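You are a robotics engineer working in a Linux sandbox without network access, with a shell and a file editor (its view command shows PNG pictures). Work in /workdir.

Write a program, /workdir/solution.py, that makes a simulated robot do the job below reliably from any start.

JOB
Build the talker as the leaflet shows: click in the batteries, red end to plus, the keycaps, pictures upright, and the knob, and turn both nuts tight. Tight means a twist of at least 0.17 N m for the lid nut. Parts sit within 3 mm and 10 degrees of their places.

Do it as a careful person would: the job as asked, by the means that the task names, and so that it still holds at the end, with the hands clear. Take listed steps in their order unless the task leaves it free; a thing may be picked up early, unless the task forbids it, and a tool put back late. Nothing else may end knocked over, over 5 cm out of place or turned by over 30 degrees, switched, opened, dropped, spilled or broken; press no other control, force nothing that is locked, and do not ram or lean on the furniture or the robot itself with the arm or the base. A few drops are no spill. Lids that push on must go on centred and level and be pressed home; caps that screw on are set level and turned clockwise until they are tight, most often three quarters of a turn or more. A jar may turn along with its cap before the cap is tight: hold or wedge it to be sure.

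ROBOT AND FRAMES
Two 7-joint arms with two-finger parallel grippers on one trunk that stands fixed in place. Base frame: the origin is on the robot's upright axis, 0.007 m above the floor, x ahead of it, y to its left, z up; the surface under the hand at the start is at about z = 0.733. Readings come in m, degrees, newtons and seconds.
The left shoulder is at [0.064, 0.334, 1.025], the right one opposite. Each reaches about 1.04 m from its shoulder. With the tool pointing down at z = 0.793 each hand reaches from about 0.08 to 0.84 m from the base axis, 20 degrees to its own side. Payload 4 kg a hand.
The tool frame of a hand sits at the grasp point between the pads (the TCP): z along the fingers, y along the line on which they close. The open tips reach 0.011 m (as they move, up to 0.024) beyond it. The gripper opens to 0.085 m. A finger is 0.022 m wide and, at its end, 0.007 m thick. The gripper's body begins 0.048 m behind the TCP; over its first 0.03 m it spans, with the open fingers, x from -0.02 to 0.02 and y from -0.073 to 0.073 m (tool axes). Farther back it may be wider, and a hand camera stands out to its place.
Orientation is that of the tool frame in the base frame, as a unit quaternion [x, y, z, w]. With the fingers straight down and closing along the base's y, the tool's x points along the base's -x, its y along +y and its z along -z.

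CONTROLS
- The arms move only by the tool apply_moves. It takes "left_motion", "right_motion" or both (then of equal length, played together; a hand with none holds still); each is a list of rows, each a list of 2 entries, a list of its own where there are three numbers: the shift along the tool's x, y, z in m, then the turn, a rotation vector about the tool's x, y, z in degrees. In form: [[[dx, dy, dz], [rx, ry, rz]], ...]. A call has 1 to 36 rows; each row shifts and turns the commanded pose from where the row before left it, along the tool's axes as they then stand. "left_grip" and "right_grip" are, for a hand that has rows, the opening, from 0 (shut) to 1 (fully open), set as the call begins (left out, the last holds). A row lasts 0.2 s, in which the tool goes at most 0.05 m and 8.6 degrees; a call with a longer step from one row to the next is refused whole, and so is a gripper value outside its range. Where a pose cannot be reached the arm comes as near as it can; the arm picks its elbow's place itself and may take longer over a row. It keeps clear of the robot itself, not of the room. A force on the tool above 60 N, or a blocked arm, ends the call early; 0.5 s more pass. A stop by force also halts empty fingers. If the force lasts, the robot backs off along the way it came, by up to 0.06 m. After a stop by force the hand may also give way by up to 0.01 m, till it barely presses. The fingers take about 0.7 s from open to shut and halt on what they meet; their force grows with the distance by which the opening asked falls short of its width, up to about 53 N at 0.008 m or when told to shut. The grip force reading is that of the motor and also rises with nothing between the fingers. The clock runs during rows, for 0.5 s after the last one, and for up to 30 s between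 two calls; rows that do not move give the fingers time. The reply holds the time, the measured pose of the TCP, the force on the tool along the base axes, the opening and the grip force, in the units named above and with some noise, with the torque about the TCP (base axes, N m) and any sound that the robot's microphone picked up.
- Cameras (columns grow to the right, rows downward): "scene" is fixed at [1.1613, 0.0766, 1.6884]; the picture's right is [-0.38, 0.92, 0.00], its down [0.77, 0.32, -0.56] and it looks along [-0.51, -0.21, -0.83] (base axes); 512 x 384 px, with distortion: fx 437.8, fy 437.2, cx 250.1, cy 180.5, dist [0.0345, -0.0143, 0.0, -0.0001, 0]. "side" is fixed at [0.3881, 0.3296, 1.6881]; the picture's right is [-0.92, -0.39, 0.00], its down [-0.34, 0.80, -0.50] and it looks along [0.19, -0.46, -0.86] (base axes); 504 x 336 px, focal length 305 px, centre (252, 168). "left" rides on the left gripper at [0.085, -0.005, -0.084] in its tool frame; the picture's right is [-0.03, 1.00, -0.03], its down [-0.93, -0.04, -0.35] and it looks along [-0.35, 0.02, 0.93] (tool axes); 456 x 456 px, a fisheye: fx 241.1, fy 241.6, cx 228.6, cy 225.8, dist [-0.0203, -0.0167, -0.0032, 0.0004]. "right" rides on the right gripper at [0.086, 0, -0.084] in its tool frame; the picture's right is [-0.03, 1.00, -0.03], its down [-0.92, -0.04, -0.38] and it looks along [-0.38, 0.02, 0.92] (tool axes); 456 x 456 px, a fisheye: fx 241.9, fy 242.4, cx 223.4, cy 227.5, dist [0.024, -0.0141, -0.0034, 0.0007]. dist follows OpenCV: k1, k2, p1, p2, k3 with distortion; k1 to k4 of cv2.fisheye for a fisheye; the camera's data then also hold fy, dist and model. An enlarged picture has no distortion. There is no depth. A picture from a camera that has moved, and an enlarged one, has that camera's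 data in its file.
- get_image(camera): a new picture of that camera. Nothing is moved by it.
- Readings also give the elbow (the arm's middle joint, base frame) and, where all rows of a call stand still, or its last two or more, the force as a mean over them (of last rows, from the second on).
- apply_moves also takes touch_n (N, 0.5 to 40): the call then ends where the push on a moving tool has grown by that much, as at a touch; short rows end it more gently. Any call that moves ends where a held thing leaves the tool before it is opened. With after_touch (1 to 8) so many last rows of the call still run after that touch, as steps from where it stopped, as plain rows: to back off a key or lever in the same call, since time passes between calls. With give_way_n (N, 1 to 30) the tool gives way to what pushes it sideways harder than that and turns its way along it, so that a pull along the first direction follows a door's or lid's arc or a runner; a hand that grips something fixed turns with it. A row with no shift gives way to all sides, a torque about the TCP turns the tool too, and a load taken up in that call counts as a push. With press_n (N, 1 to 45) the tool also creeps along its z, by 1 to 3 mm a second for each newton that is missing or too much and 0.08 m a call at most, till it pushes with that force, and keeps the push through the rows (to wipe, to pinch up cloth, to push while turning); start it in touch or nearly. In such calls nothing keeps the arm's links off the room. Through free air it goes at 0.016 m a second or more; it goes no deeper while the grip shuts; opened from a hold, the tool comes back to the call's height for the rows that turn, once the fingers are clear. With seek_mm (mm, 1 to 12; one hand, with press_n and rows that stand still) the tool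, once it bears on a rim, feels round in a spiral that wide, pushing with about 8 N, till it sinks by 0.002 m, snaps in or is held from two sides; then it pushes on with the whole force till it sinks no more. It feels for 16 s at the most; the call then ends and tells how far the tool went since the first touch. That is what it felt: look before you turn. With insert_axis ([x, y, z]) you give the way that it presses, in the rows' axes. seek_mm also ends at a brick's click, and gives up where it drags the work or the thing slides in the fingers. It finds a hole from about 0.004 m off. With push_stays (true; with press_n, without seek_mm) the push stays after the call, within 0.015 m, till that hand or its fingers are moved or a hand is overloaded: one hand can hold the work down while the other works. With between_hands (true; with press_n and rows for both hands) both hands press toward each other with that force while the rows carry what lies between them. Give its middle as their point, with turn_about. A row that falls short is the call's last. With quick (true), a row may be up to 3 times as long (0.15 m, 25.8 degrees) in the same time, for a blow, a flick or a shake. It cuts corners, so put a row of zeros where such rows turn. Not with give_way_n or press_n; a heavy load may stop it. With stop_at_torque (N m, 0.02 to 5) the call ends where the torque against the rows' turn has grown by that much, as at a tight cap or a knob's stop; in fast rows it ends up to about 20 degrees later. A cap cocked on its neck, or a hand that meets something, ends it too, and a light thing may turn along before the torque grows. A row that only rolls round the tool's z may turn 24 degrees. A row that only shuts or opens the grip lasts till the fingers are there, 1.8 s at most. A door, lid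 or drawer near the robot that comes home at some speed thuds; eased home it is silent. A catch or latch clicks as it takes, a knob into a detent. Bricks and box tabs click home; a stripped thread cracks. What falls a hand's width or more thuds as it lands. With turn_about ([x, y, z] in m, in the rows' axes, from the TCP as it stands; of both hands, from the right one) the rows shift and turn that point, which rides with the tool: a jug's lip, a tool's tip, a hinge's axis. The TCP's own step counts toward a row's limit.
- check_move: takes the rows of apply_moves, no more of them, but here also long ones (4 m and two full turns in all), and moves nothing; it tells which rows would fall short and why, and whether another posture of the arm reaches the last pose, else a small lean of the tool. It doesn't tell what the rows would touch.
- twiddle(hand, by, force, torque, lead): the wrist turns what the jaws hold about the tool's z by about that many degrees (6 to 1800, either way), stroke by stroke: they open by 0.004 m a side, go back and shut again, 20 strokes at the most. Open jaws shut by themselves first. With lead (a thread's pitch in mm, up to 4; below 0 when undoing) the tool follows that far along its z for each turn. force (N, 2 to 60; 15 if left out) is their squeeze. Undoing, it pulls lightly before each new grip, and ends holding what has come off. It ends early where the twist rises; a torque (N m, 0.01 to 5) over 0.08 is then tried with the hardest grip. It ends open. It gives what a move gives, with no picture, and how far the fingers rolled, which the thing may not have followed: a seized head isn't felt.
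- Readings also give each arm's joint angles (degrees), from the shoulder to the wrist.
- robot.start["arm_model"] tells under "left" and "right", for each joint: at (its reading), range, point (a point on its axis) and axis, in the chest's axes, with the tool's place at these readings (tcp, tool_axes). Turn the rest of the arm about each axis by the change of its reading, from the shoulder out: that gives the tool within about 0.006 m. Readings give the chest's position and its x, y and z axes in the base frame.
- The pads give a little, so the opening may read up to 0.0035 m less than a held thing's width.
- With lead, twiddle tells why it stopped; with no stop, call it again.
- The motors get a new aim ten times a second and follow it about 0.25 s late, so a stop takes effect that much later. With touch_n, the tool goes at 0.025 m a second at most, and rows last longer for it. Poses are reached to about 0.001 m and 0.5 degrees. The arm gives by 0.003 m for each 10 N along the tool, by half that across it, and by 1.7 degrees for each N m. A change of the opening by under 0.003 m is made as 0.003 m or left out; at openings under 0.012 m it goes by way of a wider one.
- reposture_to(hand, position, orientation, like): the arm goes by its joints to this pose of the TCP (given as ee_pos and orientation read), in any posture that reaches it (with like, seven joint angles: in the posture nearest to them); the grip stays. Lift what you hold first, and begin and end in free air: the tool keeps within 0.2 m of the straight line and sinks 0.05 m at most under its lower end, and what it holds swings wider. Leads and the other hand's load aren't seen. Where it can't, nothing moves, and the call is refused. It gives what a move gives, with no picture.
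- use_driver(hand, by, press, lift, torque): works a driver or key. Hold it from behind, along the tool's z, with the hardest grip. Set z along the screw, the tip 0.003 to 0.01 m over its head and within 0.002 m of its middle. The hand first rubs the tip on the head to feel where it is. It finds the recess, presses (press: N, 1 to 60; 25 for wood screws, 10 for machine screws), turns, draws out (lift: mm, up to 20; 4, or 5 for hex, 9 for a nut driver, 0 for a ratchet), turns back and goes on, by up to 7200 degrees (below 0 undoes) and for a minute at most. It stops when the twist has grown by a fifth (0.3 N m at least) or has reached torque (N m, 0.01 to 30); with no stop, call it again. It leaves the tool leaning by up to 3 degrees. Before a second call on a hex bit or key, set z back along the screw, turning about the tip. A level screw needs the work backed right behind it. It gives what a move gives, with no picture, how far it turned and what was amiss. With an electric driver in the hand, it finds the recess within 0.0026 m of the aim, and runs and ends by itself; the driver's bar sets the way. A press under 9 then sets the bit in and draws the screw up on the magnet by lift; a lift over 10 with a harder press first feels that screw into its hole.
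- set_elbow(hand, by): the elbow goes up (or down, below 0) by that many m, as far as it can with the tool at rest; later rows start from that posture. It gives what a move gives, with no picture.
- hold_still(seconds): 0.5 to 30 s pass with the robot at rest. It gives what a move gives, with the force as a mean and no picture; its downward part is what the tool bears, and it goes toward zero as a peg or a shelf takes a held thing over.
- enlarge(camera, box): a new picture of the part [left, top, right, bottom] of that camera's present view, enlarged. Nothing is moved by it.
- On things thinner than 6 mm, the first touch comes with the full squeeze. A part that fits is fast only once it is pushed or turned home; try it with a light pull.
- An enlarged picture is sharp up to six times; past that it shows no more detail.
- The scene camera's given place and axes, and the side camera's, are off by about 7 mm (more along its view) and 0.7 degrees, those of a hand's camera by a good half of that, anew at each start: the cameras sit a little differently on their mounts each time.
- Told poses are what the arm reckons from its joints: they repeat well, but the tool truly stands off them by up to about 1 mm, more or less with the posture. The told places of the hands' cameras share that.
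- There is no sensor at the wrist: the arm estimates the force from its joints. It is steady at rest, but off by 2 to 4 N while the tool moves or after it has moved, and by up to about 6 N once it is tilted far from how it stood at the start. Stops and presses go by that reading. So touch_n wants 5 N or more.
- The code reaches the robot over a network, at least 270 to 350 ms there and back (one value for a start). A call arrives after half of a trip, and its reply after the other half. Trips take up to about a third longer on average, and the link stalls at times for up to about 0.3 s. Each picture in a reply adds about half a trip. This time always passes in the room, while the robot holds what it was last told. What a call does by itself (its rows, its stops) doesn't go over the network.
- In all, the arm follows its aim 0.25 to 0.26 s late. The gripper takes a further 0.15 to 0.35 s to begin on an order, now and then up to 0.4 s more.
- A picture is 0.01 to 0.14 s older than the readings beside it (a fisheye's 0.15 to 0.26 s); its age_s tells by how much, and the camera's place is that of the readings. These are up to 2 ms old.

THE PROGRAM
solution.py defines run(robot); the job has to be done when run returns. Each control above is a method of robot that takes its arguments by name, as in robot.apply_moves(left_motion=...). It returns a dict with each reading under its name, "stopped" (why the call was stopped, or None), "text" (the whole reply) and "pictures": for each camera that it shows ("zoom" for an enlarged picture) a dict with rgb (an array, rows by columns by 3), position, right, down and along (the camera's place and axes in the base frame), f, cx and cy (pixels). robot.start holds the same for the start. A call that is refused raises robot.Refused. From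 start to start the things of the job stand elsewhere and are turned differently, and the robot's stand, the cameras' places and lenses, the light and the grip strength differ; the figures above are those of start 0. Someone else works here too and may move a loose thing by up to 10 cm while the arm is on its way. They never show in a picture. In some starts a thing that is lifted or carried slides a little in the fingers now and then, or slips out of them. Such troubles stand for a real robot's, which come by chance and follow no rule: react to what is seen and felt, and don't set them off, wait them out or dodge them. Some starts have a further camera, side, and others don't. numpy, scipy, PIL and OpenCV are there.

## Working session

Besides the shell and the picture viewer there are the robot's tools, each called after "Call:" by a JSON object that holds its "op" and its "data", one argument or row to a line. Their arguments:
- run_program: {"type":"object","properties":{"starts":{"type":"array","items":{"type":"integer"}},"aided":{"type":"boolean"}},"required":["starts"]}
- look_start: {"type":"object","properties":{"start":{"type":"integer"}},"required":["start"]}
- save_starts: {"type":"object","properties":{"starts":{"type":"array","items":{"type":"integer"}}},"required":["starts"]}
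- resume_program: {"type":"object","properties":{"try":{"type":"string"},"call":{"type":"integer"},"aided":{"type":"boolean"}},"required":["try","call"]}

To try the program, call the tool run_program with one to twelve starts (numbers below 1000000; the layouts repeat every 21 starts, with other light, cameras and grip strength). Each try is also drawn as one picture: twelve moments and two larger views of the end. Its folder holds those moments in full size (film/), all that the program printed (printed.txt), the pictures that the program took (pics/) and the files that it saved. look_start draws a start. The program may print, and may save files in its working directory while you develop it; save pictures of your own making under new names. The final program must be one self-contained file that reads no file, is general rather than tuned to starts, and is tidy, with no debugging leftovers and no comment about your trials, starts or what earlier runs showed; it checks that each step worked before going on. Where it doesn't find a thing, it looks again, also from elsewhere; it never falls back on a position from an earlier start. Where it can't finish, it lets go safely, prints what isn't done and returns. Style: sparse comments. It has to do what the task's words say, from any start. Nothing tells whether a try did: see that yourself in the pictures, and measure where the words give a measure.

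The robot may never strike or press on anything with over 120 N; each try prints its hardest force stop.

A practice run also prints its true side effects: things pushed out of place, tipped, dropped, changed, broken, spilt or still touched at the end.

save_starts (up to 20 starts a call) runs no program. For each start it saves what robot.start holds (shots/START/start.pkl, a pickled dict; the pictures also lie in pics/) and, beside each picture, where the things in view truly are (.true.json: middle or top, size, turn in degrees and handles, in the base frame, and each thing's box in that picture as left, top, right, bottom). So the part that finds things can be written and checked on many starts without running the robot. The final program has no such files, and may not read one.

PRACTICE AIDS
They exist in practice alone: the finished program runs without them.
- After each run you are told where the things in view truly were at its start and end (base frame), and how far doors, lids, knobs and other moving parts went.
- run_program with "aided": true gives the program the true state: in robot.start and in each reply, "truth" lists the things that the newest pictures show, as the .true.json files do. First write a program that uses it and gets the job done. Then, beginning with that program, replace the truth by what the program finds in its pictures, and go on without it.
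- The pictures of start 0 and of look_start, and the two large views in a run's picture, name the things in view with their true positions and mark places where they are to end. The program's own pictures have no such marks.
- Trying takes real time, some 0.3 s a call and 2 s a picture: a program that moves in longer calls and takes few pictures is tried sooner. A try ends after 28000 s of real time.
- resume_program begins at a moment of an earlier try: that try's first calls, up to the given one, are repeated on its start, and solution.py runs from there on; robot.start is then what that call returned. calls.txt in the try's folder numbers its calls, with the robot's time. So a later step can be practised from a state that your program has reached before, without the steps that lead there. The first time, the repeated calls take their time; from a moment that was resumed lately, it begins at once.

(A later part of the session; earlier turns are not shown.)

View /workdir/runs/085_start106/film.png

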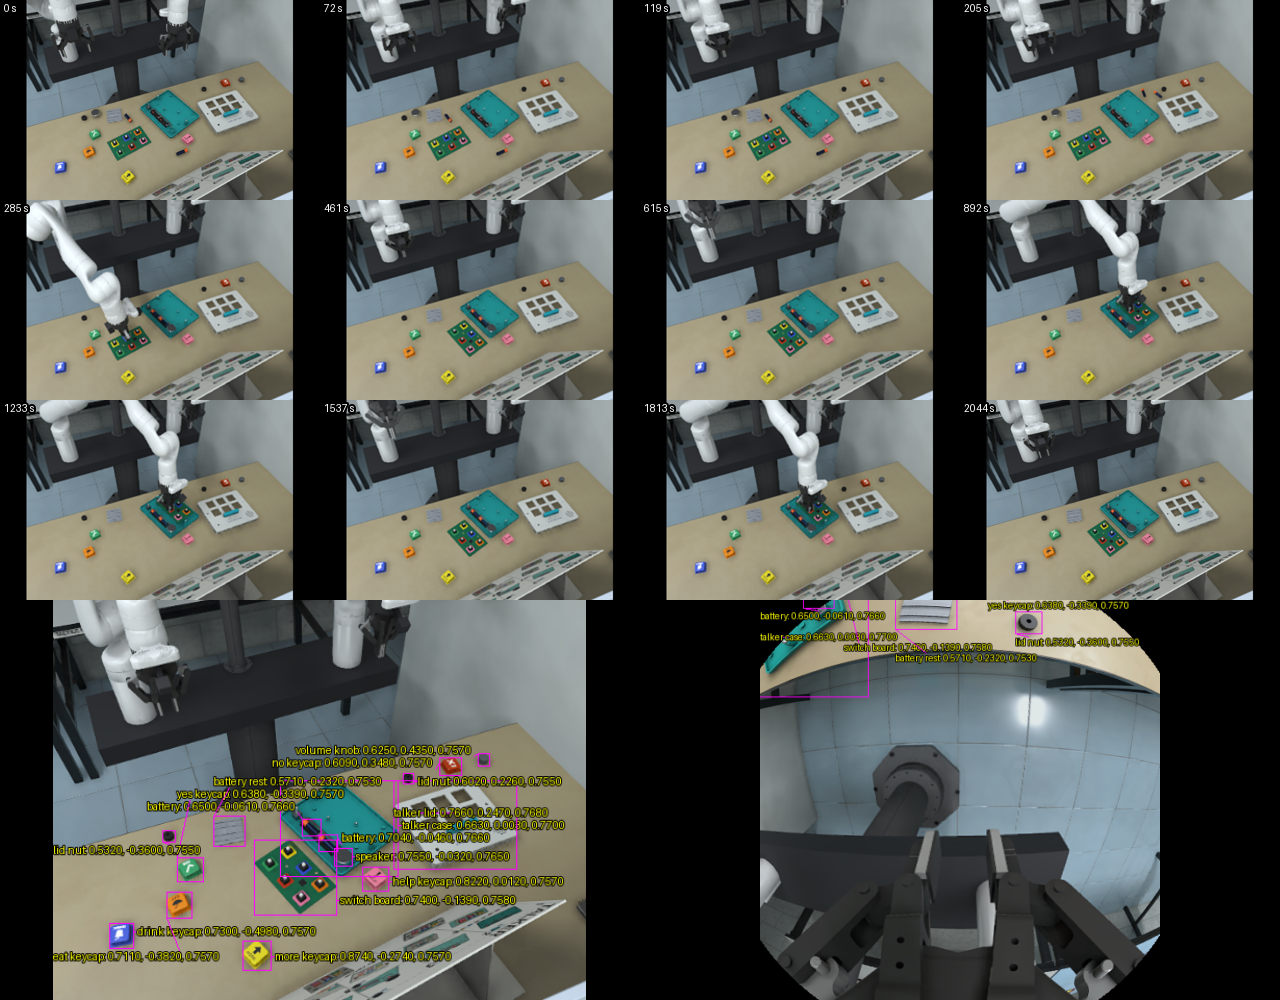

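```bash
cd /workdir; cat src/30_vision.py
```

```text
# ---------------------------------------------------------------- fitting shapes to pictures

FOUND, CONFIRMED = 0.6, 0.45  # shares of a shape's edges that have to fit
SEATED = (5, 5, 0.02, 0.02, 0.02, 10)
LYING = (5, 5, 1.0, 0.02, 0.02, 10)
LOOSE = (5, 5, 3.0, 3, 3, 10)
ASKEW = (5, 5, 10.0, 10, 10, 10)


class View:
    """An enlarged picture with its camera; screens are (pose, boxes) that hide things in it."""

    def __init__(self, picture, mount_error, screens=()):
        self.told = camera_pose(picture)
        self.pose = self.told @ mount_error
        self.focal = picture['f']
        self.centre = np.array([picture['cx'], picture['cy']]) - 0.5
        self.rgb = np.asarray(picture['rgb'], np.uint8)
        self.size = np.array(self.rgb.shape[1::-1])
        self.screens = list(screens)
        self.image = cv2.GaussianBlur(16 * np.sqrt(self.rgb + np.float32(10)), (0, 0), 0.9)
        self.blurred = functools.cache(lambda ratio: cv2.GaussianBlur(self.image, (0, 0), ratio / 2))
        self.grain = np.median(norm(np.diff(self.image[::4], axis=1), axis=2))

    @property
    def eye(self):
        return self.pose[:3, 3]

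    def project(self, points):
        local = (points - self.eye) @ self.pose[:3, :3]
        return local[..., :2] / np.maximum(local[..., 2:], 1) * self.focal + self.centre

    def pixel_size(self, point):
        return abs((point - self.eye) @ self.pose[:3, 2]) / self.focal

    def shows(self, points):
        spots = self.project(points)
        clear = ((spots > 3) & (spots < self.size - 4)).all(1)
        for pose, boxes in self.screens:
            clear &= ~hidden(moved(inv(pose), points), moved(inv(pose), self.eye), boxes)
        return clear

    def flatten(self, points, image):
        """Samples the image at a grid of points; also tells which of them are in clear view."""
        clear = np.zeros(self.rgb.shape[:2], np.uint8)
        clear[2:-2, 2:-2] = 1
        for pose, boxes in self.screens:
            for box in boxes:
                hull = cv2.convexHull(self.project(moved(pose, corners(box))).astype(np.int32))
                cv2.fillConvexPoly(clear, hull, 0)
        spots = self.project(points).astype(np.float32)
        return (cv2.remap(image, spots, None, cv2.INTER_LINEAR, borderMode=cv2.BORDER_REPLICATE),
                cv2.remap(clear, spots, None, cv2.INTER_NEAREST) > 0)

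    def edge_field(self, plane, half, step):
        """Edge directions on a plane: two channels without their sense, two from dark to bright."""
        ticks = np.arange(-half, half + 1) * step
        x, y = np.meshgrid(ticks, ticks)
        ratio = step / self.pixel_size(plane[:3, 3])
        image = self.blurred(round(ratio)) if ratio > 1.5 else self.image
        patch, clear = self.flatten(moved(plane, np.dstack([x, y, 0 * x])), image)
        gy, gx = np.gradient(patch, axis=(0, 1))
        power = (gx * gx + gy * gy).sum(2)
        floor = max(9 * np.median(power), 2.0 * min(ratio, 3)) + 0.15 * cv2.dilate(power, np.ones((5, 5)))
        lx, ly = gx.sum(2), gy.sum(2)
        length = np.sqrt(lx * lx + ly * ly + 3 * floor)
        field = np.array([(gx * gx - gy * gy).sum(2) / (power + floor),
                          2 * (gx * gy).sum(2) / (power + floor), lx / length, ly / length])
        return (field * clear).astype(np.float32)

    def search(self, shape, guess, reach, turns, step, coarse=True, count=1):
        """Slides and turns the shape in its own plane; gives the best scores with their poses."""
        plane = guess @ flat(z=shape.face)
        half, slide = int(1.25 * shape.radius / step) + 2, int(np.ceil(reach / step))
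        field = self.edge_field(plane, half + slide, step)
        eye = moved(inv(plane), self.eye)
        best, best_turn = np.zeros((2, 2 * slide + 1, 2 * slide + 1), np.float32)
        for turn in turns:
            pose = guess @ flat(yaw=turn)
            edges = shape.seen_from(moved(inv(pose), self.eye), coarse)
            if len(edges) < 12:
                continue
            points = moved(inv(plane) @ pose, [edges[:, :3], edges[:, :3] + 0.1 * edges[:, 3:6]])
            points = eye[:2] + (points[..., :2] - eye[:2]) * eye[2] / (eye[2] - points[..., 2:])
            tx, ty = unit(points[1] - points[0]).T
            shade = edges[:, 6]
            weights = np.c_[(ty * ty - tx * tx) * (shade == 0), -2 * tx * ty * (shade == 0),
                            -ty * shade, tx * shade]
            cells = np.clip(np.rint(points[0] / step).astype(int) + half, 0, 2 * half)
            stamp = np.zeros((4, 2 * half + 1, 2 * half + 1), np.float32)
            np.add.at(stamp, (slice(None), cells[:, 1], cells[:, 0]), weights.T / len(edges))
            scores = sum(cv2.matchTemplate(*pair, cv2.TM_CCORR) for pair in zip(field, stamp))
            best_turn[scores > best] = turn
            best = np.maximum(best, scores)
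        found = []
        for _ in range(count):
            _, score, _, cell = cv2.minMaxLoc(best)
            turn = float(best_turn[cell[::-1]])
            found.append((score, guess @ flat(*(np.array(cell) - slide) * step, 0, turn)))
            cv2.circle(best, cell, half // 2, 0, -1)
        return found

    def match(self, shape, pose, reach):
        """Pairs the shape's visible edge samples with the nearest edges in the picture."""
        edges = shape.seen_from(moved(inv(pose), self.eye))
        edges = edges[self.shows(moved(pose, edges[:, :3]))]
        if len(edges) < 12:
            return np.zeros((0, 7)), np.zeros((0, 2)), np.zeros((0, 2)), edges
        spots = self.project(moved(pose, edges[:, :3]))
        along = unit(self.project(moved(pose, edges[:, :3] + 0.1 * edges[:, 3:6])) - spots)
        across = np.c_[along[:, 1], -along[:, 0]]
        ticks = np.arange(-reach - 1, reach + 1.1, 0.5)
        probes = spots[:, None] + ticks[:, None] * across[:, None]
        lanes = [sampled(self.image, probes + side * along[:, None]) for side in (-1.5, 0, 1.5)]
        profile, askew = sum(lanes) / 3, norm(lanes[2] - lanes[0], axis=2)[:, 2:-2]
        slope = profile[:, 2:] - profile[:, :-2]
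        strength = norm(slope, axis=2) * (slope.sum(2) * edges[:, 6:] >= 0)
        before, here, after = strength[:, :-2], strength[:, 1:-1], strength[:, 2:]
        least = max(1.5, 2.5 * self.grain)
        merit = np.minimum(here, 5 * least) * np.exp(-1.4 * (ticks[2:-2] / reach) ** 2)
        merit *= (here >= before) & (here > after) & (here > least) & (askew < 1.2 * here)
        found = merit.max(1) > 0
        pick = np.arange(len(edges)), merit.argmax(1)
        bend = before[pick] - 2 * here[pick] + after[pick] - 1e-6
        offset = ticks[2:-2][pick[1]] + 0.25 * (before[pick] - after[pick]) / bend
        targets = spots + across * offset[:, None]
        return edges[found], targets[found], across[found], edges

    def has_colours(self, shape, pose):
        if shape is not CELL:
            return True
        points = [[(x, y, 6) for y in (-4, 0, 4)] for x in (17, 3, -17)] + [[(17, -13, 0), (17, 13, 0), (32, 0, 0)]]
        end, middle, tail, beside = sampled(self.image, self.project(moved(pose, points))) @ (1, -1, 0)
        return end.max() > max(middle.max(), tail.max(), np.median(beside)) + 20

    def locate(self, shape, guess, reach, swing, slack=LYING):
        """Finds the shape within reach and swing of a guess; gives the fit's share and the pose."""
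        pixel = self.pixel_size(guess[:3, 3])
        step = max(shape.radius / (80 if shape.big else 32), pixel)
        swing = min(swing, shape.period / 2)
        pose = guess
        for coarse in (True, False):
            angle = np.degrees(1.8 * step / shape.radius)
            turns = np.linspace(-swing, swing, 2 * int(np.ceil(swing / angle)) + 1)
            pose = self.search(shape, pose, reach, turns, step, coarse)[0][1]
            reach, step = 3 * step, max(step / 3, pixel)
            swing = swing if shape.round else min(swing, angle)
        return best_of(refine([self], shape, start, slack) for start in (pose, guess))

    def hunt(self, shape, height):
        """Looks all over the picture for a shape that lies at that height."""
        leads = []
        for x, y in itertools.product((-80, 110, 300, 490), (-480, -290, -95, 95, 290, 480)):
            middle = flat(self.eye[0] + x, self.eye[1] + y, height)
            leads += self.search(shape, middle, 98, shape.turns, shape.stride, count=1 if shape.big else 2)
        leads.sort(key=lambda lead: -lead[0])
        fit = best_of(self.locate(shape, pose, 4 * shape.stride, 10) for _, pose in leads[:6])
        return fit if shape.big else best_of(self.locate(shape, fit[1] @ flat(yaw=turn), 12, 10)
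                                             for turn in (0, 90, 180, 270))

    def sweep(self, shape, guess, depth, slack=LOOSE):
        """Fits of a shape whose place on the line of sight is known only to within that depth."""
        ray = self.eye - shape.middle(guess)
        return [self.locate(shape, frame(ray * z / ray[2]) @ guess, shape.radius / 16, 3, slack)
                for z in np.arange(-depth, depth + 1, 4 if shape.big else 1.6)]

    def rummage(self, shape, guess, taken):
        """Likely poses of a shape that may have fallen onto other things, but not at the points taken."""
        slope, turns = (6, np.arange(-28, 29, 4)) if shape.big else (18, shape.turns)
        tilts = [turned(a * slope, b * slope) for a in range(-2, 3) for b in range(-2, 3) if abs(a) + abs(b) < 3]
        leads = [lead for spot in itertools.product((-70, 0, 70), (-70, 0, 70), (2, 26)) for tilt in tilts
                 for lead in self.search(shape, guess @ frame(spot) @ tilt, 36, turns, shape.stride)]

        def best_free(fits, count, alike):
            spots, chosen = [*self.project(taken)] * alike, []
            for _, pose in sorted(fits, key=lambda fit: -fit[0]):
                spot, near = self.project(shape.middle(pose)), 4 / self.pixel_size(pose[:3, 3])
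                if (len(chosen) < count and sum(norm(spot - other) < near for other in spots) < alike
                        and self.shows(moved(pose, shape.tops)).mean() > 0.7):
                    spots.append(spot)
                    chosen.append(pose)
            return chosen

        return best_free([self.locate(shape, pose, 2 * shape.stride, 8, ASKEW)
                          for pose in best_free(leads, 40, 8)], 6, 2)

    def cross_check(self, others, shape, lead, heights):
        """Moves a lead along the line of sight to where the other views see it too, and fits it to all."""
        middle = shape.middle(lead)
        ray = self.eye - middle

        def support(pose):
            matches = [view.match(shape, pose, 2.5) for view in others]
            return sum(len(found) / (len(visible) + 20) for found, _, _, visible in matches)

        pose = max((frame(ray * (z - middle[2]) / ray[2]) @ lead for z in heights), key=support)
        for _ in range(3):
            share, pose = refine([self, *others], shape, pose, ASKEW)
        return share, pose


def refine(views, shape, guess, slack):
    """Gives the share of the visible edges that fit, and the fitted pose."""
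    pivot = flat(z=shape.face)
    change = np.zeros(6)

    def pose_of(six):
        return guess @ pivot @ nudge(six) @ inv(pivot)

    def misfit(six):
        pose = pose_of(six)
        return np.concatenate([((view.project(moved(pose, edges[:, :3])) - targets) * across).sum(1)
                               for view, (edges, targets, across, _) in zip(views, matches)])

    for reach in (4, 2.5, 2):
        matches = [view.match(shape, pose_of(change), reach) for view in views]
        found, _, _, visible = map(np.vstack, zip(*matches))
        if len(found) < 30 * len(views):
            return 0.0, guess
        change = robust_fit(misfit, change, slack, reach / 3)
    fitting = np.exp(-0.5 * misfit(change) ** 2)
    share, telling = fitting.sum() / len(visible), np.count_nonzero(visible[:, 6])
    if telling and not shape.big:
        share = min(share, fitting[found[:, 6] != 0].sum() / telling + 0.15)
    return share * views[0].has_colours(shape, pose_of(change)), pose_of(change)


def fits_of_fallen(views, shape, guess, taken):
    """Fits to all views of a shape that lies near the guess, or higher, and may lean."""
    fits, heights = [], shape.middle(guess)[2] + np.arange(0, 56, 3)
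    for view in views[:2]:
        for lead in view.rummage(shape, guess, taken):
            starts = [lead, shape.laid_flat(lead), shape.laid_flat(lead) @ flat(yaw=180)]
            fits += [view.cross_check([other for other in views if other is not view], shape, start, heights)
                     for start in starts[:2 if shape.round or shape.big else 3]]
    return [fit for fit in fits if (norm((taken - shape.middle(fit[1])) * (1, 1, 0.6), axis=1) > 9).all()]


def best_of(fits):
    return max(fits, key=lambda fit: fit[0])


def sampled(image, spots):
    return cv2.remap(np.asarray(image, np.float32), spots.astype(np.float32), None, cv2.INTER_CUBIC,
                     borderMode=cv2.BORDER_REPLICATE).clip(0)


def camera_pose(picture):
    axes = np.array([picture['right'], picture['down'], picture['along']]).T
    return frame(np.array(picture['position']) * 1000, Rotation.from_matrix(axes).as_matrix())


def robust_fit(misfit, start, slack, scale):
    """Gauss-Newton steps that discount outliers; slack is each unknown's expected size."""
    values, prior = np.array(start, float), 1 / np.square(np.array(slack, float))
    for _ in range(4):
        error = misfit(values)
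        slopes = np.array([(misfit(values + 1e-3 * axis) - error) * 1e3
                           for axis in np.eye(len(values))])
        weighted = slopes / (1 + (error / scale) ** 2) ** 2
        values -= np.linalg.solve(weighted @ slopes.T + np.diag(prior),
                                  weighted @ error + prior * values)
    return values


def fit_mount(sightings, shape):
    """From fits of one still shape in several views: the camera's mount error and the pose."""
    matches = [(view, *view.match(shape, pose, 2)[:3]) for view, pose in sightings]
    first = sightings[0][1]
    guess = flat(*first[:3, 3], yaw_of(first))

    def misfit(values):
        errors = []
        for (view, edges, targets, across), sag in zip(matches, values[12:].reshape(-1, 3)):
            view.pose = frame(sag) @ view.told @ nudge(values[:6])
            spots = view.project(moved(guess @ nudge(values[6:12]), edges[:, :3]))
            errors.append(((spots - targets) * across).sum(1))
        return np.concatenate(errors)

    slack = [4, 4, 9, 0.5, 0.5, 0.5, 20, 20, 20, 0.05, 0.05, 5] + [0.25] * 3 * len(matches)
    values = np.zeros(len(slack))
    for scale in (100, 3, 0.7):
        values = robust_fit(misfit, values, slack, scale)
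    return nudge(values[:6]), guess @ nudge(values[6:12]), abs(values[12:]).max()
```

```bash
cd /workdir; sed -n '/^def line\|^def circle\|^def outline\|^def oblong/,/^$/p' src/20_shapes.py | head -50; grep -n "BOARD\|SWITCH\|KEYS\|PEGS" -A2 src/20_shapes.py | cut -c1-150 | head -70; sed -n '/def sight/,$p' src/60_bench.py; python3 mont.py 3 0.8 runs/085_start106/pics/{122,127,128}_zoom.png
```

```text
def line(a, b, z, gap, shade=0):
    a, b = np.array([*a, z], float), np.array([*b, z], float)
    count = max(1, int(norm(b - a) / gap))
    share = (np.arange(count)[:, None] + 0.8) / (count + 0.6)
    return np.c_[a + share * (b - a), np.tile([*unit(b - a), shade], (count, 1))]

def oblong(x, y, width, depth, z, gap, shade=0, corner=0.0):
    points = np.array([(-1, -1), (1, -1), (1, 1), (-1, 1)]) * (width / 2, depth / 2) + (x, y)
    sides = [(a, b, corner * unit(b - a)) for a, b in zip(points, np.roll(points, -1, 0))]
    return np.vstack([line(a + cut, b - cut, z, gap, shade) for a, b, cut in sides])

def circle(x, y, size, z, count, shade=0, flutes=0, swell=0.0):
    angle = (np.arange(count) + 0.5) * 2 * np.pi / count
    out = np.c_[np.cos(angle), np.sin(angle), 0 * angle]
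    radius = (size / 2 + swell * np.cos(flutes * angle))[:, None]
    slope = (-swell * flutes * np.sin(flutes * angle))[:, None]
    tangent = unit(radius * np.cross(UP, out) + slope * out)
    return np.c_[radius * out + (x, y, z), tangent, np.full(count, shade)]

143:KEYS = {
144-    'more': ((-54, 25), -1, [(0, 13.2), (-9.1, 3.6), (-3.15, 3.6), (-3.15, -4.85), (3.15, -4.85),
145-                             (3.15, 3.6), (9.1, 3.6)]),
--
158:SWITCHES = [key[0] for key in KEYS.values()]
159:BOARD_Y = -30.0
160:WINDOWS = [(x, y + BOARD_Y) for x, y in SWITCHES]
161-SLOTS = [(-26.7, 58.0), (29.2, 58.0)]
162-STUDS = [(-94.0, -12.0), (94.0, -12.0)]
--
170:    _, shade, picture = KEYS[name]
171-    marks = [polygon(1.007 * np.array(picture), 16, 0.7, shade), CAP_EDGES[0]]
172-    if name == 'help':
--
204:    for x, y in SWITCHES:
205-        marks += [oblong(x, y, 28.1, 28.1, 2, 4, corner=4), oblong(x, y, 6.2, 6.2, 18.2, 3, 1)]
206-        edges.append(oblong(x, y, 15.6, 15.6, 11.8, 4, corner=1))
--
225:CASE, BOARD, LID, CELL = case_shape(), board_shape(), lid_shape(), Cell()
226:KEYCAPS = {name: keycap_shape(name) for name in KEYS}
227-SPEAKER = Shape((38, 38), 21, [circle(0, 0, 33.85, 21, 60, -1), circle(0, 0, 38, 20.3, 30)], [],
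228-                drum(0, 0, 38, 0, 20.2), period=0)
    def sight(self, arm, part):
        """Takes a close look at a part on the table."""
        pose = arm.find(part, part.pose, LYING)
        yaw = yaw_of(part.pose if part.shape.round else pose)
        part.pose = flat(*pose[:2, 3], self.height + part.shape.rest, yaw)
```

View /tmp/m.png

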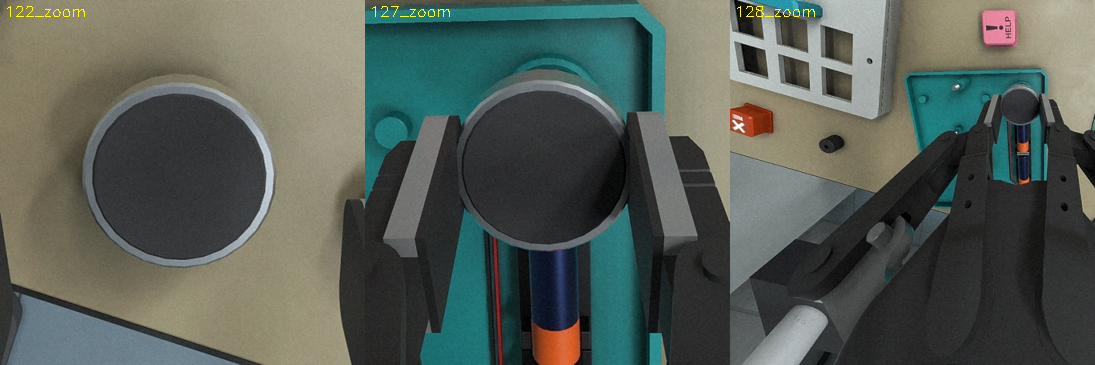

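```bash
cd /workdir; sed -n '/^def board_shape/,/^CASE, /p' src/20_shapes.py; sed -n '/^class Shape/,/^class Cell/p' src/20_shapes.py | head -42; sed -n '/def scans/,/def sight/p' src/60_bench.py; grep -n "^    '" src/20_shapes.py | cut -c1-40; python3 mont.py 2 1.1 runs/085_start106/pics/{137,177}_zoom.png
```

```text
def board_shape():
    marks = [oblong(0, 0, 160, 100, 2, 8, corner=4), oblong(27, 0, 14, 14, 2.6, 1.5),
             circle(-27, 0, 6, 2, 14), circle(27, 38, 6, 2, 14)]
    edges, solids = [], [block(0, 0, 160, 100, 0, 1.8)]
    for x, y in SWITCHES:
        marks += [oblong(x, y, 28.1, 28.1, 2, 4, corner=4), oblong(x, y, 6.2, 6.2, 18.2, 3, 1)]
        edges.append(oblong(x, y, 15.6, 15.6, 11.8, 4, corner=1))
        solids += [block(x, y, 15.6, 15.6, 0, 11.8), block(x, y, 6.2, 6.2, 0, 18.2)]
    return Shape((160, 100), 2, marks, edges, solids)


def lid_shape():
    grille = [(i, j) for i in range(-3, 4) for j in range(-3, 4) if i * i + j * j in (0, 8, 9)]
    marks = [oblong(0, 0, 215.4, 179.5, 19.6, 8, corner=9), circle(*SHAFT, 8.3, 19.6, 16, -1),
             oblong(0, 28, 76, 14, 36.4, 3, corner=4)]
    marks += [oblong(x, y, 38.3, 38.3, 19.6, 5, corner=1) for x, y in WINDOWS]
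    edges = [circle(x, y, 6.7, 19.6, 12) for x, y in STUDS]
    edges += [circle(-79 + 5.4 * i, 58 + 5.4 * j, 2.8, 19.6, 4, -1) for i, j in grille]
    bars = [(0, 52, 215, 75.4), (0, -82, 215, 15.4), (0, -30, 147, 11.5), (-27, -30, 15.5, 89),
            (27, -30, 15.5, 89), (-90.4, -30, 34.3, 89), (90.4, -30, 34.3, 89)]
    solids = [block(*bar, 15, 19.4) for bar in bars]
    solids += [*walls(215.2, 179.3, 3, 19.4), block(0, 28, 75.6, 13.6, 19, 36.6)]
    return Shape((216, 180), 19.6, marks, edges, solids)


CASE, BOARD, LID, CELL = case_shape(), board_shape(), lid_shape(), Cell()
class Shape:
    """Edges to look for; marks are those that tell the part and its turn at a glance."""

    doubt = 0.0  # how much more readily than usual it fits other things

    def __init__(self, size, face, marks, edges, solids, period=360):
        self.size, self.face, self.solids, self.period = size, face, solids, period
        self.round, self.big = period < 90, size[0] > 100
        self.radius = size[0] / 2 if self.round else np.hypot(*size) / 2
        self.footprint = corners(block(0, 0, *size, 0, 0))[::2]
        self.marks, self.edges = np.vstack(marks), np.vstack([*marks, *edges])
        self.tops = np.vstack([lattice((*low[:2], high[2]), high, 6) for low, high in solids])
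        self.bounds = bounds_of(solids)
        self.rest = -self.bounds[0, 2]
        self.stride = 4.0 if self.big else self.radius / 16 + 0.1
        self.turns = [0] if self.round else np.arange(0, period, 4 if self.big else 9)

    def middle(self, pose):
        return moved(pose, self.face * UP)

    def laid_flat(self, pose):
        return flat(*self.middle(pose) - self.face * UP, yaw_of(pose))

    def seen_from(self, eye, coarse=False):
        edges = self.marks if coarse else self.edges
        return edges[~hidden(edges[:, :3], eye, self.solids)]

    def joined(self, other, pose):
        """This shape with another one built into it."""
        some = slice(None, 0 if other.round else None, 1 if other.big else 5)
        return Shape(self.size, pose[2, 3] + other.face if other.big else self.face,
                     [self.marks, placed(pose, other.marks[some])],
                     [self.edges[len(self.marks):], placed(pose, other.edges[len(other.marks):][some])],
                     self.solids + [box + pose[:3, 3] for box in other.solids])


class Cell(Shape):
    def scans(self, stations):
        views = []
        for arm, station in zip(self.arms, stations):
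            self.travel(arm, tool(station, 0, 22), 0)
            views.append(arm.scan())
        return views

    def take_stock(self):
        views = self.scans(STATIONS[0])
        missing = self.survey([self.case, *self.loose], views)
        if missing:
            raise Trouble(f'not to be seen: {names(missing)}')
        outline = np.vstack([moved(part.pose, part.shape.footprint) for part in (self.case, *self.loose)])
        self.ground, self.first_yaw = Area(outline), yaw_of(self.case.pose)
        self.airspace = Area(np.vstack([outline, *(arm.shoulder for arm in self.arms)]))
        self.map_clutter(views)

    def survey(self, missing, views=None):
        """Looks all over the table for these parts; gives those that are not to be seen."""
        for stations in STATIONS:
            if missing:
                missing, views = self.identify(missing, views or self.scans(stations)), None
        return missing

    def on_table(self, part, pose):
        return levelled(pose, self.height + part.shape.rest)

    def is_perched(self, part):
        return part.pose[2, 3] > self.height + part.shape.rest + 2.5

    def identify(self, wanted, views):
        """Finds parts, first where they lay, then anywhere; gives those that are still missing."""
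        def screen(part):
            for view in views:
                view.screens.append((part.pose, grown([part.shape.bounds], 4)))

        def spotted(part, find):
            fits = []
            for view in views:
                share, pose = find(view)
                if share > FOUND:
                    fits.append((share - apart(pose, view.pose) / 1500, pose))
                    if fits[-1][0] > 0.6:
                        break
            if fits:
                part.pose = self.on_table(part, best_of(fits)[1])
                screen(part)
            return bool(fits)

        for part in (self.case, *self.loose):
            if part not in wanted:
                screen(part)
        wanted = [part for part in sorted(wanted, key=lambda part: not part.shape.big) if part.pose is None
                  or not spotted(part, lambda view: view.locate(part.shape, self.on_table(part, part.pose), 8, 8))]
        return [part for part in wanted
                if not spotted(part, lambda view: view.hunt(part.shape, self.height + part.shape.rest))]

    def map_clutter(self, views):
        """Takes sharp edges that belong to no part for other things, and long ones at the back for tall."""
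        x, y = np.mgrid[340:1100:2, -850:850:2]
        places = np.dstack([x, y, np.full(x.shape, self.height)])
        edges, blank = np.zeros((2, *x.shape), bool)
        for view in views:
            patch, clear = view.flatten(places, view.image)
            sharp = norm(cv2.GaussianBlur(patch, (0, 0), 0.7) - cv2.GaussianBlur(patch, (0, 0), 1.6), axis=2) > 5
            edges |= clear & sharp
            blank |= ndimage.binary_erosion(clear & ~sharp, iterations=2)
        for part in (self.case, *self.loose):
            outline = Area(moved(part.pose, part.shape.footprint), 26 if part.shape.big else 10)
            edges[edges] = outline.depth(places[edges]) < 0
        labels, _ = ndimage.label(ndimage.binary_dilation(edges, iterations=2))
        lengths = np.array([0] + [2 * norm(labels[box].shape) for box in ndimage.find_objects(labels)])
        length = lengths[labels] * edges
        behind = np.maximum.accumulate((length > 320) & ~blank & (x > 780)).cumsum(0)
        heights = ndimage.maximum_filter(np.where(behind, 25 + 4.5 * behind, 12 * (length > 45)), 3)
        tops = (places + heights[..., None] * UP)[::3, ::3][heights[::3, ::3] > 0]
        self.clutter = tops[self.ground.depth(tops) > -150]

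    def sight(self, arm, part):
144:    'more': ((-54, 25), -1, [(0, 13.
146:    'drink': ((0, 25), 1, [(7.2, 13.
148:    'eat': ((54, 25), -1, [(8.7, 12.
151:    'yes': ((-54, -25), 1, [(10.6, 1
153:    'no': ((0, -25), 1, [(-5.95, 12.
156:    'help': ((54, -25), -1, [(-2.85,
```

View /tmp/m.png

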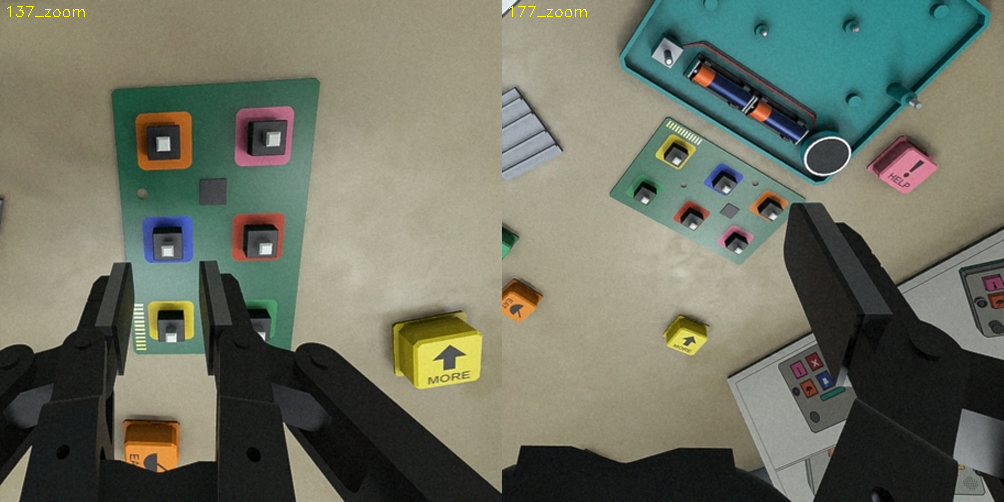

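```bash
cd /workdir; ls; wc -l src/*; cat src/30_vision*
```

```text
build.py
dev
kin.py
lib0.py
mont.py
pics
runs
shots
solution.py
src
start0
tab.py
  141 src/10_geometry.py
  233 src/20_shapes.py
  284 src/30_vision.py
  285 src/40_arm.py
   94 src/50_parts.py
  178 src/60_bench.py
  155 src/70_plan.py
  359 src/80_job.py
 1729 total
# ---------------------------------------------------------------- fitting shapes to pictures

FOUND, CONFIRMED = 0.6, 0.45  # shares of a shape's edges that have to fit
SEATED = (5, 5, 0.02, 0.02, 0.02, 10)
LYING = (5, 5, 1.0, 0.02, 0.02, 10)
LOOSE = (5, 5, 3.0, 3, 3, 10)
ASKEW = (5, 5, 10.0, 10, 10, 10)


class View:
    """An enlarged picture with its camera; screens are (pose, boxes) that hide things in it."""

    def __init__(self, picture, mount_error, screens=()):
        self.told = camera_pose(picture)
        self.pose = self.told @ mount_error
        self.focal = picture['f']
        self.centre = np.array([picture['cx'], picture['cy']]) - 0.5
        self.rgb = np.asarray(picture['rgb'], np.uint8)
        self.size = np.array(self.rgb.shape[1::-1])
        self.screens = list(screens)
        self.image = cv2.GaussianBlur(16 * np.sqrt(self.rgb + np.float32(10)), (0, 0), 0.9)
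        self.blurred = functools.cache(lambda ratio: cv2.GaussianBlur(self.image, (0, 0), ratio / 2))
        self.grain = np.median(norm(np.diff(self.image[::4], axis=1), axis=2))

    @property
    def eye(self):
        return self.pose[:3, 3]

    def project(self, points):
        local = (points - self.eye) @ self.pose[:3, :3]
        return local[..., :2] / np.maximum(local[..., 2:], 1) * self.focal + self.centre

    def pixel_size(self, point):
        return abs((point - self.eye) @ self.pose[:3, 2]) / self.focal

    def shows(self, points):
        spots = self.project(points)
        clear = ((spots > 3) & (spots < self.size - 4)).all(1)
        for pose, boxes in self.screens:
            clear &= ~hidden(moved(inv(pose), points), moved(inv(pose), self.eye), boxes)
        return clear

    def flatten(self, points, image):
        """Samples the image at a grid of points; also tells which of them are in clear view."""
        clear = np.zeros(self.rgb.shape[:2], np.uint8)
        clear[2:-2, 2:-2] = 1
        for pose, boxes in self.screens:
            for box in boxes:
                hull = cv2.convexHull(self.project(moved(pose, corners(box))).astype(np.int32))
                cv2.fillConvexPoly(clear, hull, 0)
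        spots = self.project(points).astype(np.float32)
        return (cv2.remap(image, spots, None, cv2.INTER_LINEAR, borderMode=cv2.BORDER_REPLICATE),
                cv2.remap(clear, spots, None, cv2.INTER_NEAREST) > 0)

    def edge_field(self, plane, half, step):
        """Edge directions on a plane: two channels without their sense, two from dark to bright."""
        ticks = np.arange(-half, half + 1) * step
        x, y = np.meshgrid(ticks, ticks)
        ratio = step / self.pixel_size(plane[:3, 3])
        image = self.blurred(round(ratio)) if ratio > 1.5 else self.image
        patch, clear = self.flatten(moved(plane, np.dstack([x, y, 0 * x])), image)
        gy, gx = np.gradient(patch, axis=(0, 1))
        power = (gx * gx + gy * gy).sum(2)
        floor = max(9 * np.median(power), 2.0 * min(ratio, 3)) + 0.15 * cv2.dilate(power, np.ones((5, 5)))
        lx, ly = gx.sum(2), gy.sum(2)
        length = np.sqrt(lx * lx + ly * ly + 3 * floor)
        field = np.array([(gx * gx - gy * gy).sum(2) / (power + floor),
                          2 * (gx * gy).sum(2) / (power + floor), lx / length, ly / length])
        return (field * clear).astype(np.float32)

    def search(self, shape, guess, reach, turns, step, coarse=True, count=1):
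        """Slides and turns the shape in its own plane; gives the best scores with their poses."""
        plane = guess @ flat(z=shape.face)
        half, slide = int(1.25 * shape.radius / step) + 2, int(np.ceil(reach / step))
        field = self.edge_field(plane, half + slide, step)
        eye = moved(inv(plane), self.eye)
        best, best_turn = np.zeros((2, 2 * slide + 1, 2 * slide + 1), np.float32)
        for turn in turns:
            pose = guess @ flat(yaw=turn)
            edges = shape.seen_from(moved(inv(pose), self.eye), coarse)
            if len(edges) < 12:
                continue
            points = moved(inv(plane) @ pose, [edges[:, :3], edges[:, :3] + 0.1 * edges[:, 3:6]])
            points = eye[:2] + (points[..., :2] - eye[:2]) * eye[2] / (eye[2] - points[..., 2:])
            tx, ty = unit(points[1] - points[0]).T
            shade = edges[:, 6]
            weights = np.c_[(ty * ty - tx * tx) * (shade == 0), -2 * tx * ty * (shade == 0),
                            -ty * shade, tx * shade]
            cells = np.clip(np.rint(points[0] / step).astype(int) + half, 0, 2 * half)
            stamp = np.zeros((4, 2 * half + 1, 2 * half + 1), np.float32)
            np.add.at(stamp, (slice(None), cells[:, 1], cells[:, 0]), weights.T / len(edges))
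            scores = sum(cv2.matchTemplate(*pair, cv2.TM_CCORR) for pair in zip(field, stamp))
            best_turn[scores > best] = turn
            best = np.maximum(best, scores)
        found = []
        for _ in range(count):
            _, score, _, cell = cv2.minMaxLoc(best)
            turn = float(best_turn[cell[::-1]])
            found.append((score, guess @ flat(*(np.array(cell) - slide) * step, 0, turn)))
            cv2.circle(best, cell, half // 2, 0, -1)
        return found

    def match(self, shape, pose, reach):
        """Pairs the shape's visible edge samples with the nearest edges in the picture."""
        edges = shape.seen_from(moved(inv(pose), self.eye))
        edges = edges[self.shows(moved(pose, edges[:, :3]))]
        if len(edges) < 12:
            return np.zeros((0, 7)), np.zeros((0, 2)), np.zeros((0, 2)), edges
        spots = self.project(moved(pose, edges[:, :3]))
        along = unit(self.project(moved(pose, edges[:, :3] + 0.1 * edges[:, 3:6])) - spots)
        across = np.c_[along[:, 1], -along[:, 0]]
        ticks = np.arange(-reach - 1, reach + 1.1, 0.5)
        probes = spots[:, None] + ticks[:, None] * across[:, None]
        lanes = [sampled(self.image, probes + side * along[:, None]) for side in (-1.5, 0, 1.5)]
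        profile, askew = sum(lanes) / 3, norm(lanes[2] - lanes[0], axis=2)[:, 2:-2]
        slope = profile[:, 2:] - profile[:, :-2]
        strength = norm(slope, axis=2) * (slope.sum(2) * edges[:, 6:] >= 0)
        before, here, after = strength[:, :-2], strength[:, 1:-1], strength[:, 2:]
        least = max(1.5, 2.5 * self.grain)
        merit = np.minimum(here, 5 * least) * np.exp(-1.4 * (ticks[2:-2] / reach) ** 2)
        merit *= (here >= before) & (here > after) & (here > least) & (askew < 1.2 * here)
        found = merit.max(1) > 0
        pick = np.arange(len(edges)), merit.argmax(1)
        bend = before[pick] - 2 * here[pick] + after[pick] - 1e-6
        offset = ticks[2:-2][pick[1]] + 0.25 * (before[pick] - after[pick]) / bend
        targets = spots + across * offset[:, None]
        return edges[found], targets[found], across[found], edges

    def has_colours(self, shape, pose):
        if shape is not CELL:
            return True
        points = [[(x, y, 6) for y in (-4, 0, 4)] for x in (17, 3, -17)] + [[(17, -13, 0), (17, 13, 0), (32, 0, 0)]]
        end, middle, tail, beside = sampled(self.image, self.project(moved(pose, points))) @ (1, -1, 0)
        return end.max() > max(middle.max(), tail.max(), np.median(beside)) + 20

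    def locate(self, shape, guess, reach, swing, slack=LYING):
        """Finds the shape within reach and swing of a guess; gives the fit's share and the pose."""
        pixel = self.pixel_size(guess[:3, 3])
        step = max(shape.radius / (80 if shape.big else 32), pixel)
        swing = min(swing, shape.period / 2)
        pose = guess
        for coarse in (True, False):
            angle = np.degrees(1.8 * step / shape.radius)
            turns = np.linspace(-swing, swing, 2 * int(np.ceil(swing / angle)) + 1)
            pose = self.search(shape, pose, reach, turns, step, coarse)[0][1]
            reach, step = 3 * step, max(step / 3, pixel)
            swing = swing if shape.round else min(swing, angle)
        return best_of(refine([self], shape, start, slack) for start in (pose, guess))

    def hunt(self, shape, height):
        """Looks all over the picture for a shape that lies at that height."""
        leads = []
        for x, y in itertools.product((-80, 110, 300, 490), (-480, -290, -95, 95, 290, 480)):
            middle = flat(self.eye[0] + x, self.eye[1] + y, height)
            leads += self.search(shape, middle, 98, shape.turns, shape.stride, count=1 if shape.big else 2)
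        leads.sort(key=lambda lead: -lead[0])
        fit = best_of(self.locate(shape, pose, 4 * shape.stride, 10) for _, pose in leads[:6])
        return fit if shape.big else best_of(self.locate(shape, fit[1] @ flat(yaw=turn), 12, 10)
                                             for turn in (0, 90, 180, 270))

    def sweep(self, shape, guess, depth, slack=LOOSE):
        """Fits of a shape whose place on the line of sight is known only to within that depth."""
        ray = self.eye - shape.middle(guess)
        return [self.locate(shape, frame(ray * z / ray[2]) @ guess, shape.radius / 16, 3, slack)
                for z in np.arange(-depth, depth + 1, 4 if shape.big else 1.6)]

    def rummage(self, shape, guess, taken):
        """Likely poses of a shape that may have fallen onto other things, but not at the points taken."""
        slope, turns = (6, np.arange(-28, 29, 4)) if shape.big else (18, shape.turns)
        tilts = [turned(a * slope, b * slope) for a in range(-2, 3) for b in range(-2, 3) if abs(a) + abs(b) < 3]
        leads = [lead for spot in itertools.product((-70, 0, 70), (-70, 0, 70), (2, 26)) for tilt in tilts
                 for lead in self.search(shape, guess @ frame(spot) @ tilt, 36, turns, shape.stride)]

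        def best_free(fits, count, alike):
            spots, chosen = [*self.project(taken)] * alike, []
            for _, pose in sorted(fits, key=lambda fit: -fit[0]):
                spot, near = self.project(shape.middle(pose)), 4 / self.pixel_size(pose[:3, 3])
                if (len(chosen) < count and sum(norm(spot - other) < near for other in spots) < alike
                        and self.shows(moved(pose, shape.tops)).mean() > 0.7):
                    spots.append(spot)
                    chosen.append(pose)
            return chosen

        return best_free([self.locate(shape, pose, 2 * shape.stride, 8, ASKEW)
                          for pose in best_free(leads, 40, 8)], 6, 2)

    def cross_check(self, others, shape, lead, heights):
        """Moves a lead along the line of sight to where the other views see it too, and fits it to all."""
        middle = shape.middle(lead)
        ray = self.eye - middle

        def support(pose):
            matches = [view.match(shape, pose, 2.5) for view in others]
            return sum(len(found) / (len(visible) + 20) for found, _, _, visible in matches)

        pose = max((frame(ray * (z - middle[2]) / ray[2]) @ lead for z in heights), key=support)
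        for _ in range(3):
            share, pose = refine([self, *others], shape, pose, ASKEW)
        return share, pose


def refine(views, shape, guess, slack):
    """Gives the share of the visible edges that fit, and the fitted pose."""
    pivot = flat(z=shape.face)
    change = np.zeros(6)

    def pose_of(six):
        return guess @ pivot @ nudge(six) @ inv(pivot)

    def misfit(six):
        pose = pose_of(six)
        return np.concatenate([((view.project(moved(pose, edges[:, :3])) - targets) * across).sum(1)
                               for view, (edges, targets, across, _) in zip(views, matches)])

    for reach in (4, 2.5, 2):
        matches = [view.match(shape, pose_of(change), reach) for view in views]
        found, _, _, visible = map(np.vstack, zip(*matches))
        if len(found) < 30 * len(views):
            return 0.0, guess
        change = robust_fit(misfit, change, slack, reach / 3)
    fitting = np.exp(-0.5 * misfit(change) ** 2)
    share, telling = fitting.sum() / len(visible), np.count_nonzero(visible[:, 6])
    if telling and not shape.big:
        share = min(share, fitting[found[:, 6] != 0].sum() / telling + 0.15)
    return share * views[0].has_colours(shape, pose_of(change)), pose_of(change)


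def fits_of_fallen(views, shape, guess, taken):
    """Fits to all views of a shape that lies near the guess, or higher, and may lean."""
    fits, heights = [], shape.middle(guess)[2] + np.arange(0, 56, 3)
    for view in views[:2]:
        for lead in view.rummage(shape, guess, taken):
            starts = [lead, shape.laid_flat(lead), shape.laid_flat(lead) @ flat(yaw=180)]
            fits += [view.cross_check([other for other in views if other is not view], shape, start, heights)
                     for start in starts[:2 if shape.round or shape.big else 3]]
    return [fit for fit in fits if (norm((taken - shape.middle(fit[1])) * (1, 1, 0.6), axis=1) > 9).all()]


def best_of(fits):
    return max(fits, key=lambda fit: fit[0])


def sampled(image, spots):
    return cv2.remap(np.asarray(image, np.float32), spots.astype(np.float32), None, cv2.INTER_CUBIC,
                     borderMode=cv2.BORDER_REPLICATE).clip(0)


def camera_pose(picture):
    axes = np.array([picture['right'], picture['down'], picture['along']]).T
    return frame(np.array(picture['position']) * 1000, Rotation.from_matrix(axes).as_matrix())


def robust_fit(misfit, start, slack, scale):
    """Gauss-Newton steps that discount outliers; slack is each unknown's expected size."""
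    values, prior = np.array(start, float), 1 / np.square(np.array(slack, float))
    for _ in range(4):
        error = misfit(values)
        slopes = np.array([(misfit(values + 1e-3 * axis) - error) * 1e3
                           for axis in np.eye(len(values))])
        weighted = slopes / (1 + (error / scale) ** 2) ** 2
        values -= np.linalg.solve(weighted @ slopes.T + np.diag(prior),
                                  weighted @ error + prior * values)
    return values


def fit_mount(sightings, shape):
    """From fits of one still shape in several views: the camera's mount error and the pose."""
    matches = [(view, *view.match(shape, pose, 2)[:3]) for view, pose in sightings]
    first = sightings[0][1]
    guess = flat(*first[:3, 3], yaw_of(first))

    def misfit(values):
        errors = []
        for (view, edges, targets, across), sag in zip(matches, values[12:].reshape(-1, 3)):
            view.pose = frame(sag) @ view.told @ nudge(values[:6])
            spots = view.project(moved(guess @ nudge(values[6:12]), edges[:, :3]))
            errors.append(((spots - targets) * across).sum(1))
        return np.concatenate(errors)

    slack = [4, 4, 9, 0.5, 0.5, 0.5, 20, 20, 20, 0.05, 0.05, 5] + [0.25] * 3 * len(matches)
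    values = np.zeros(len(slack))
    for scale in (100, 3, 0.7):
        values = robust_fit(misfit, values, slack, scale)
    return nudge(values[:6]), guess @ nudge(values[6:12]), abs(values[12:]).max()
```

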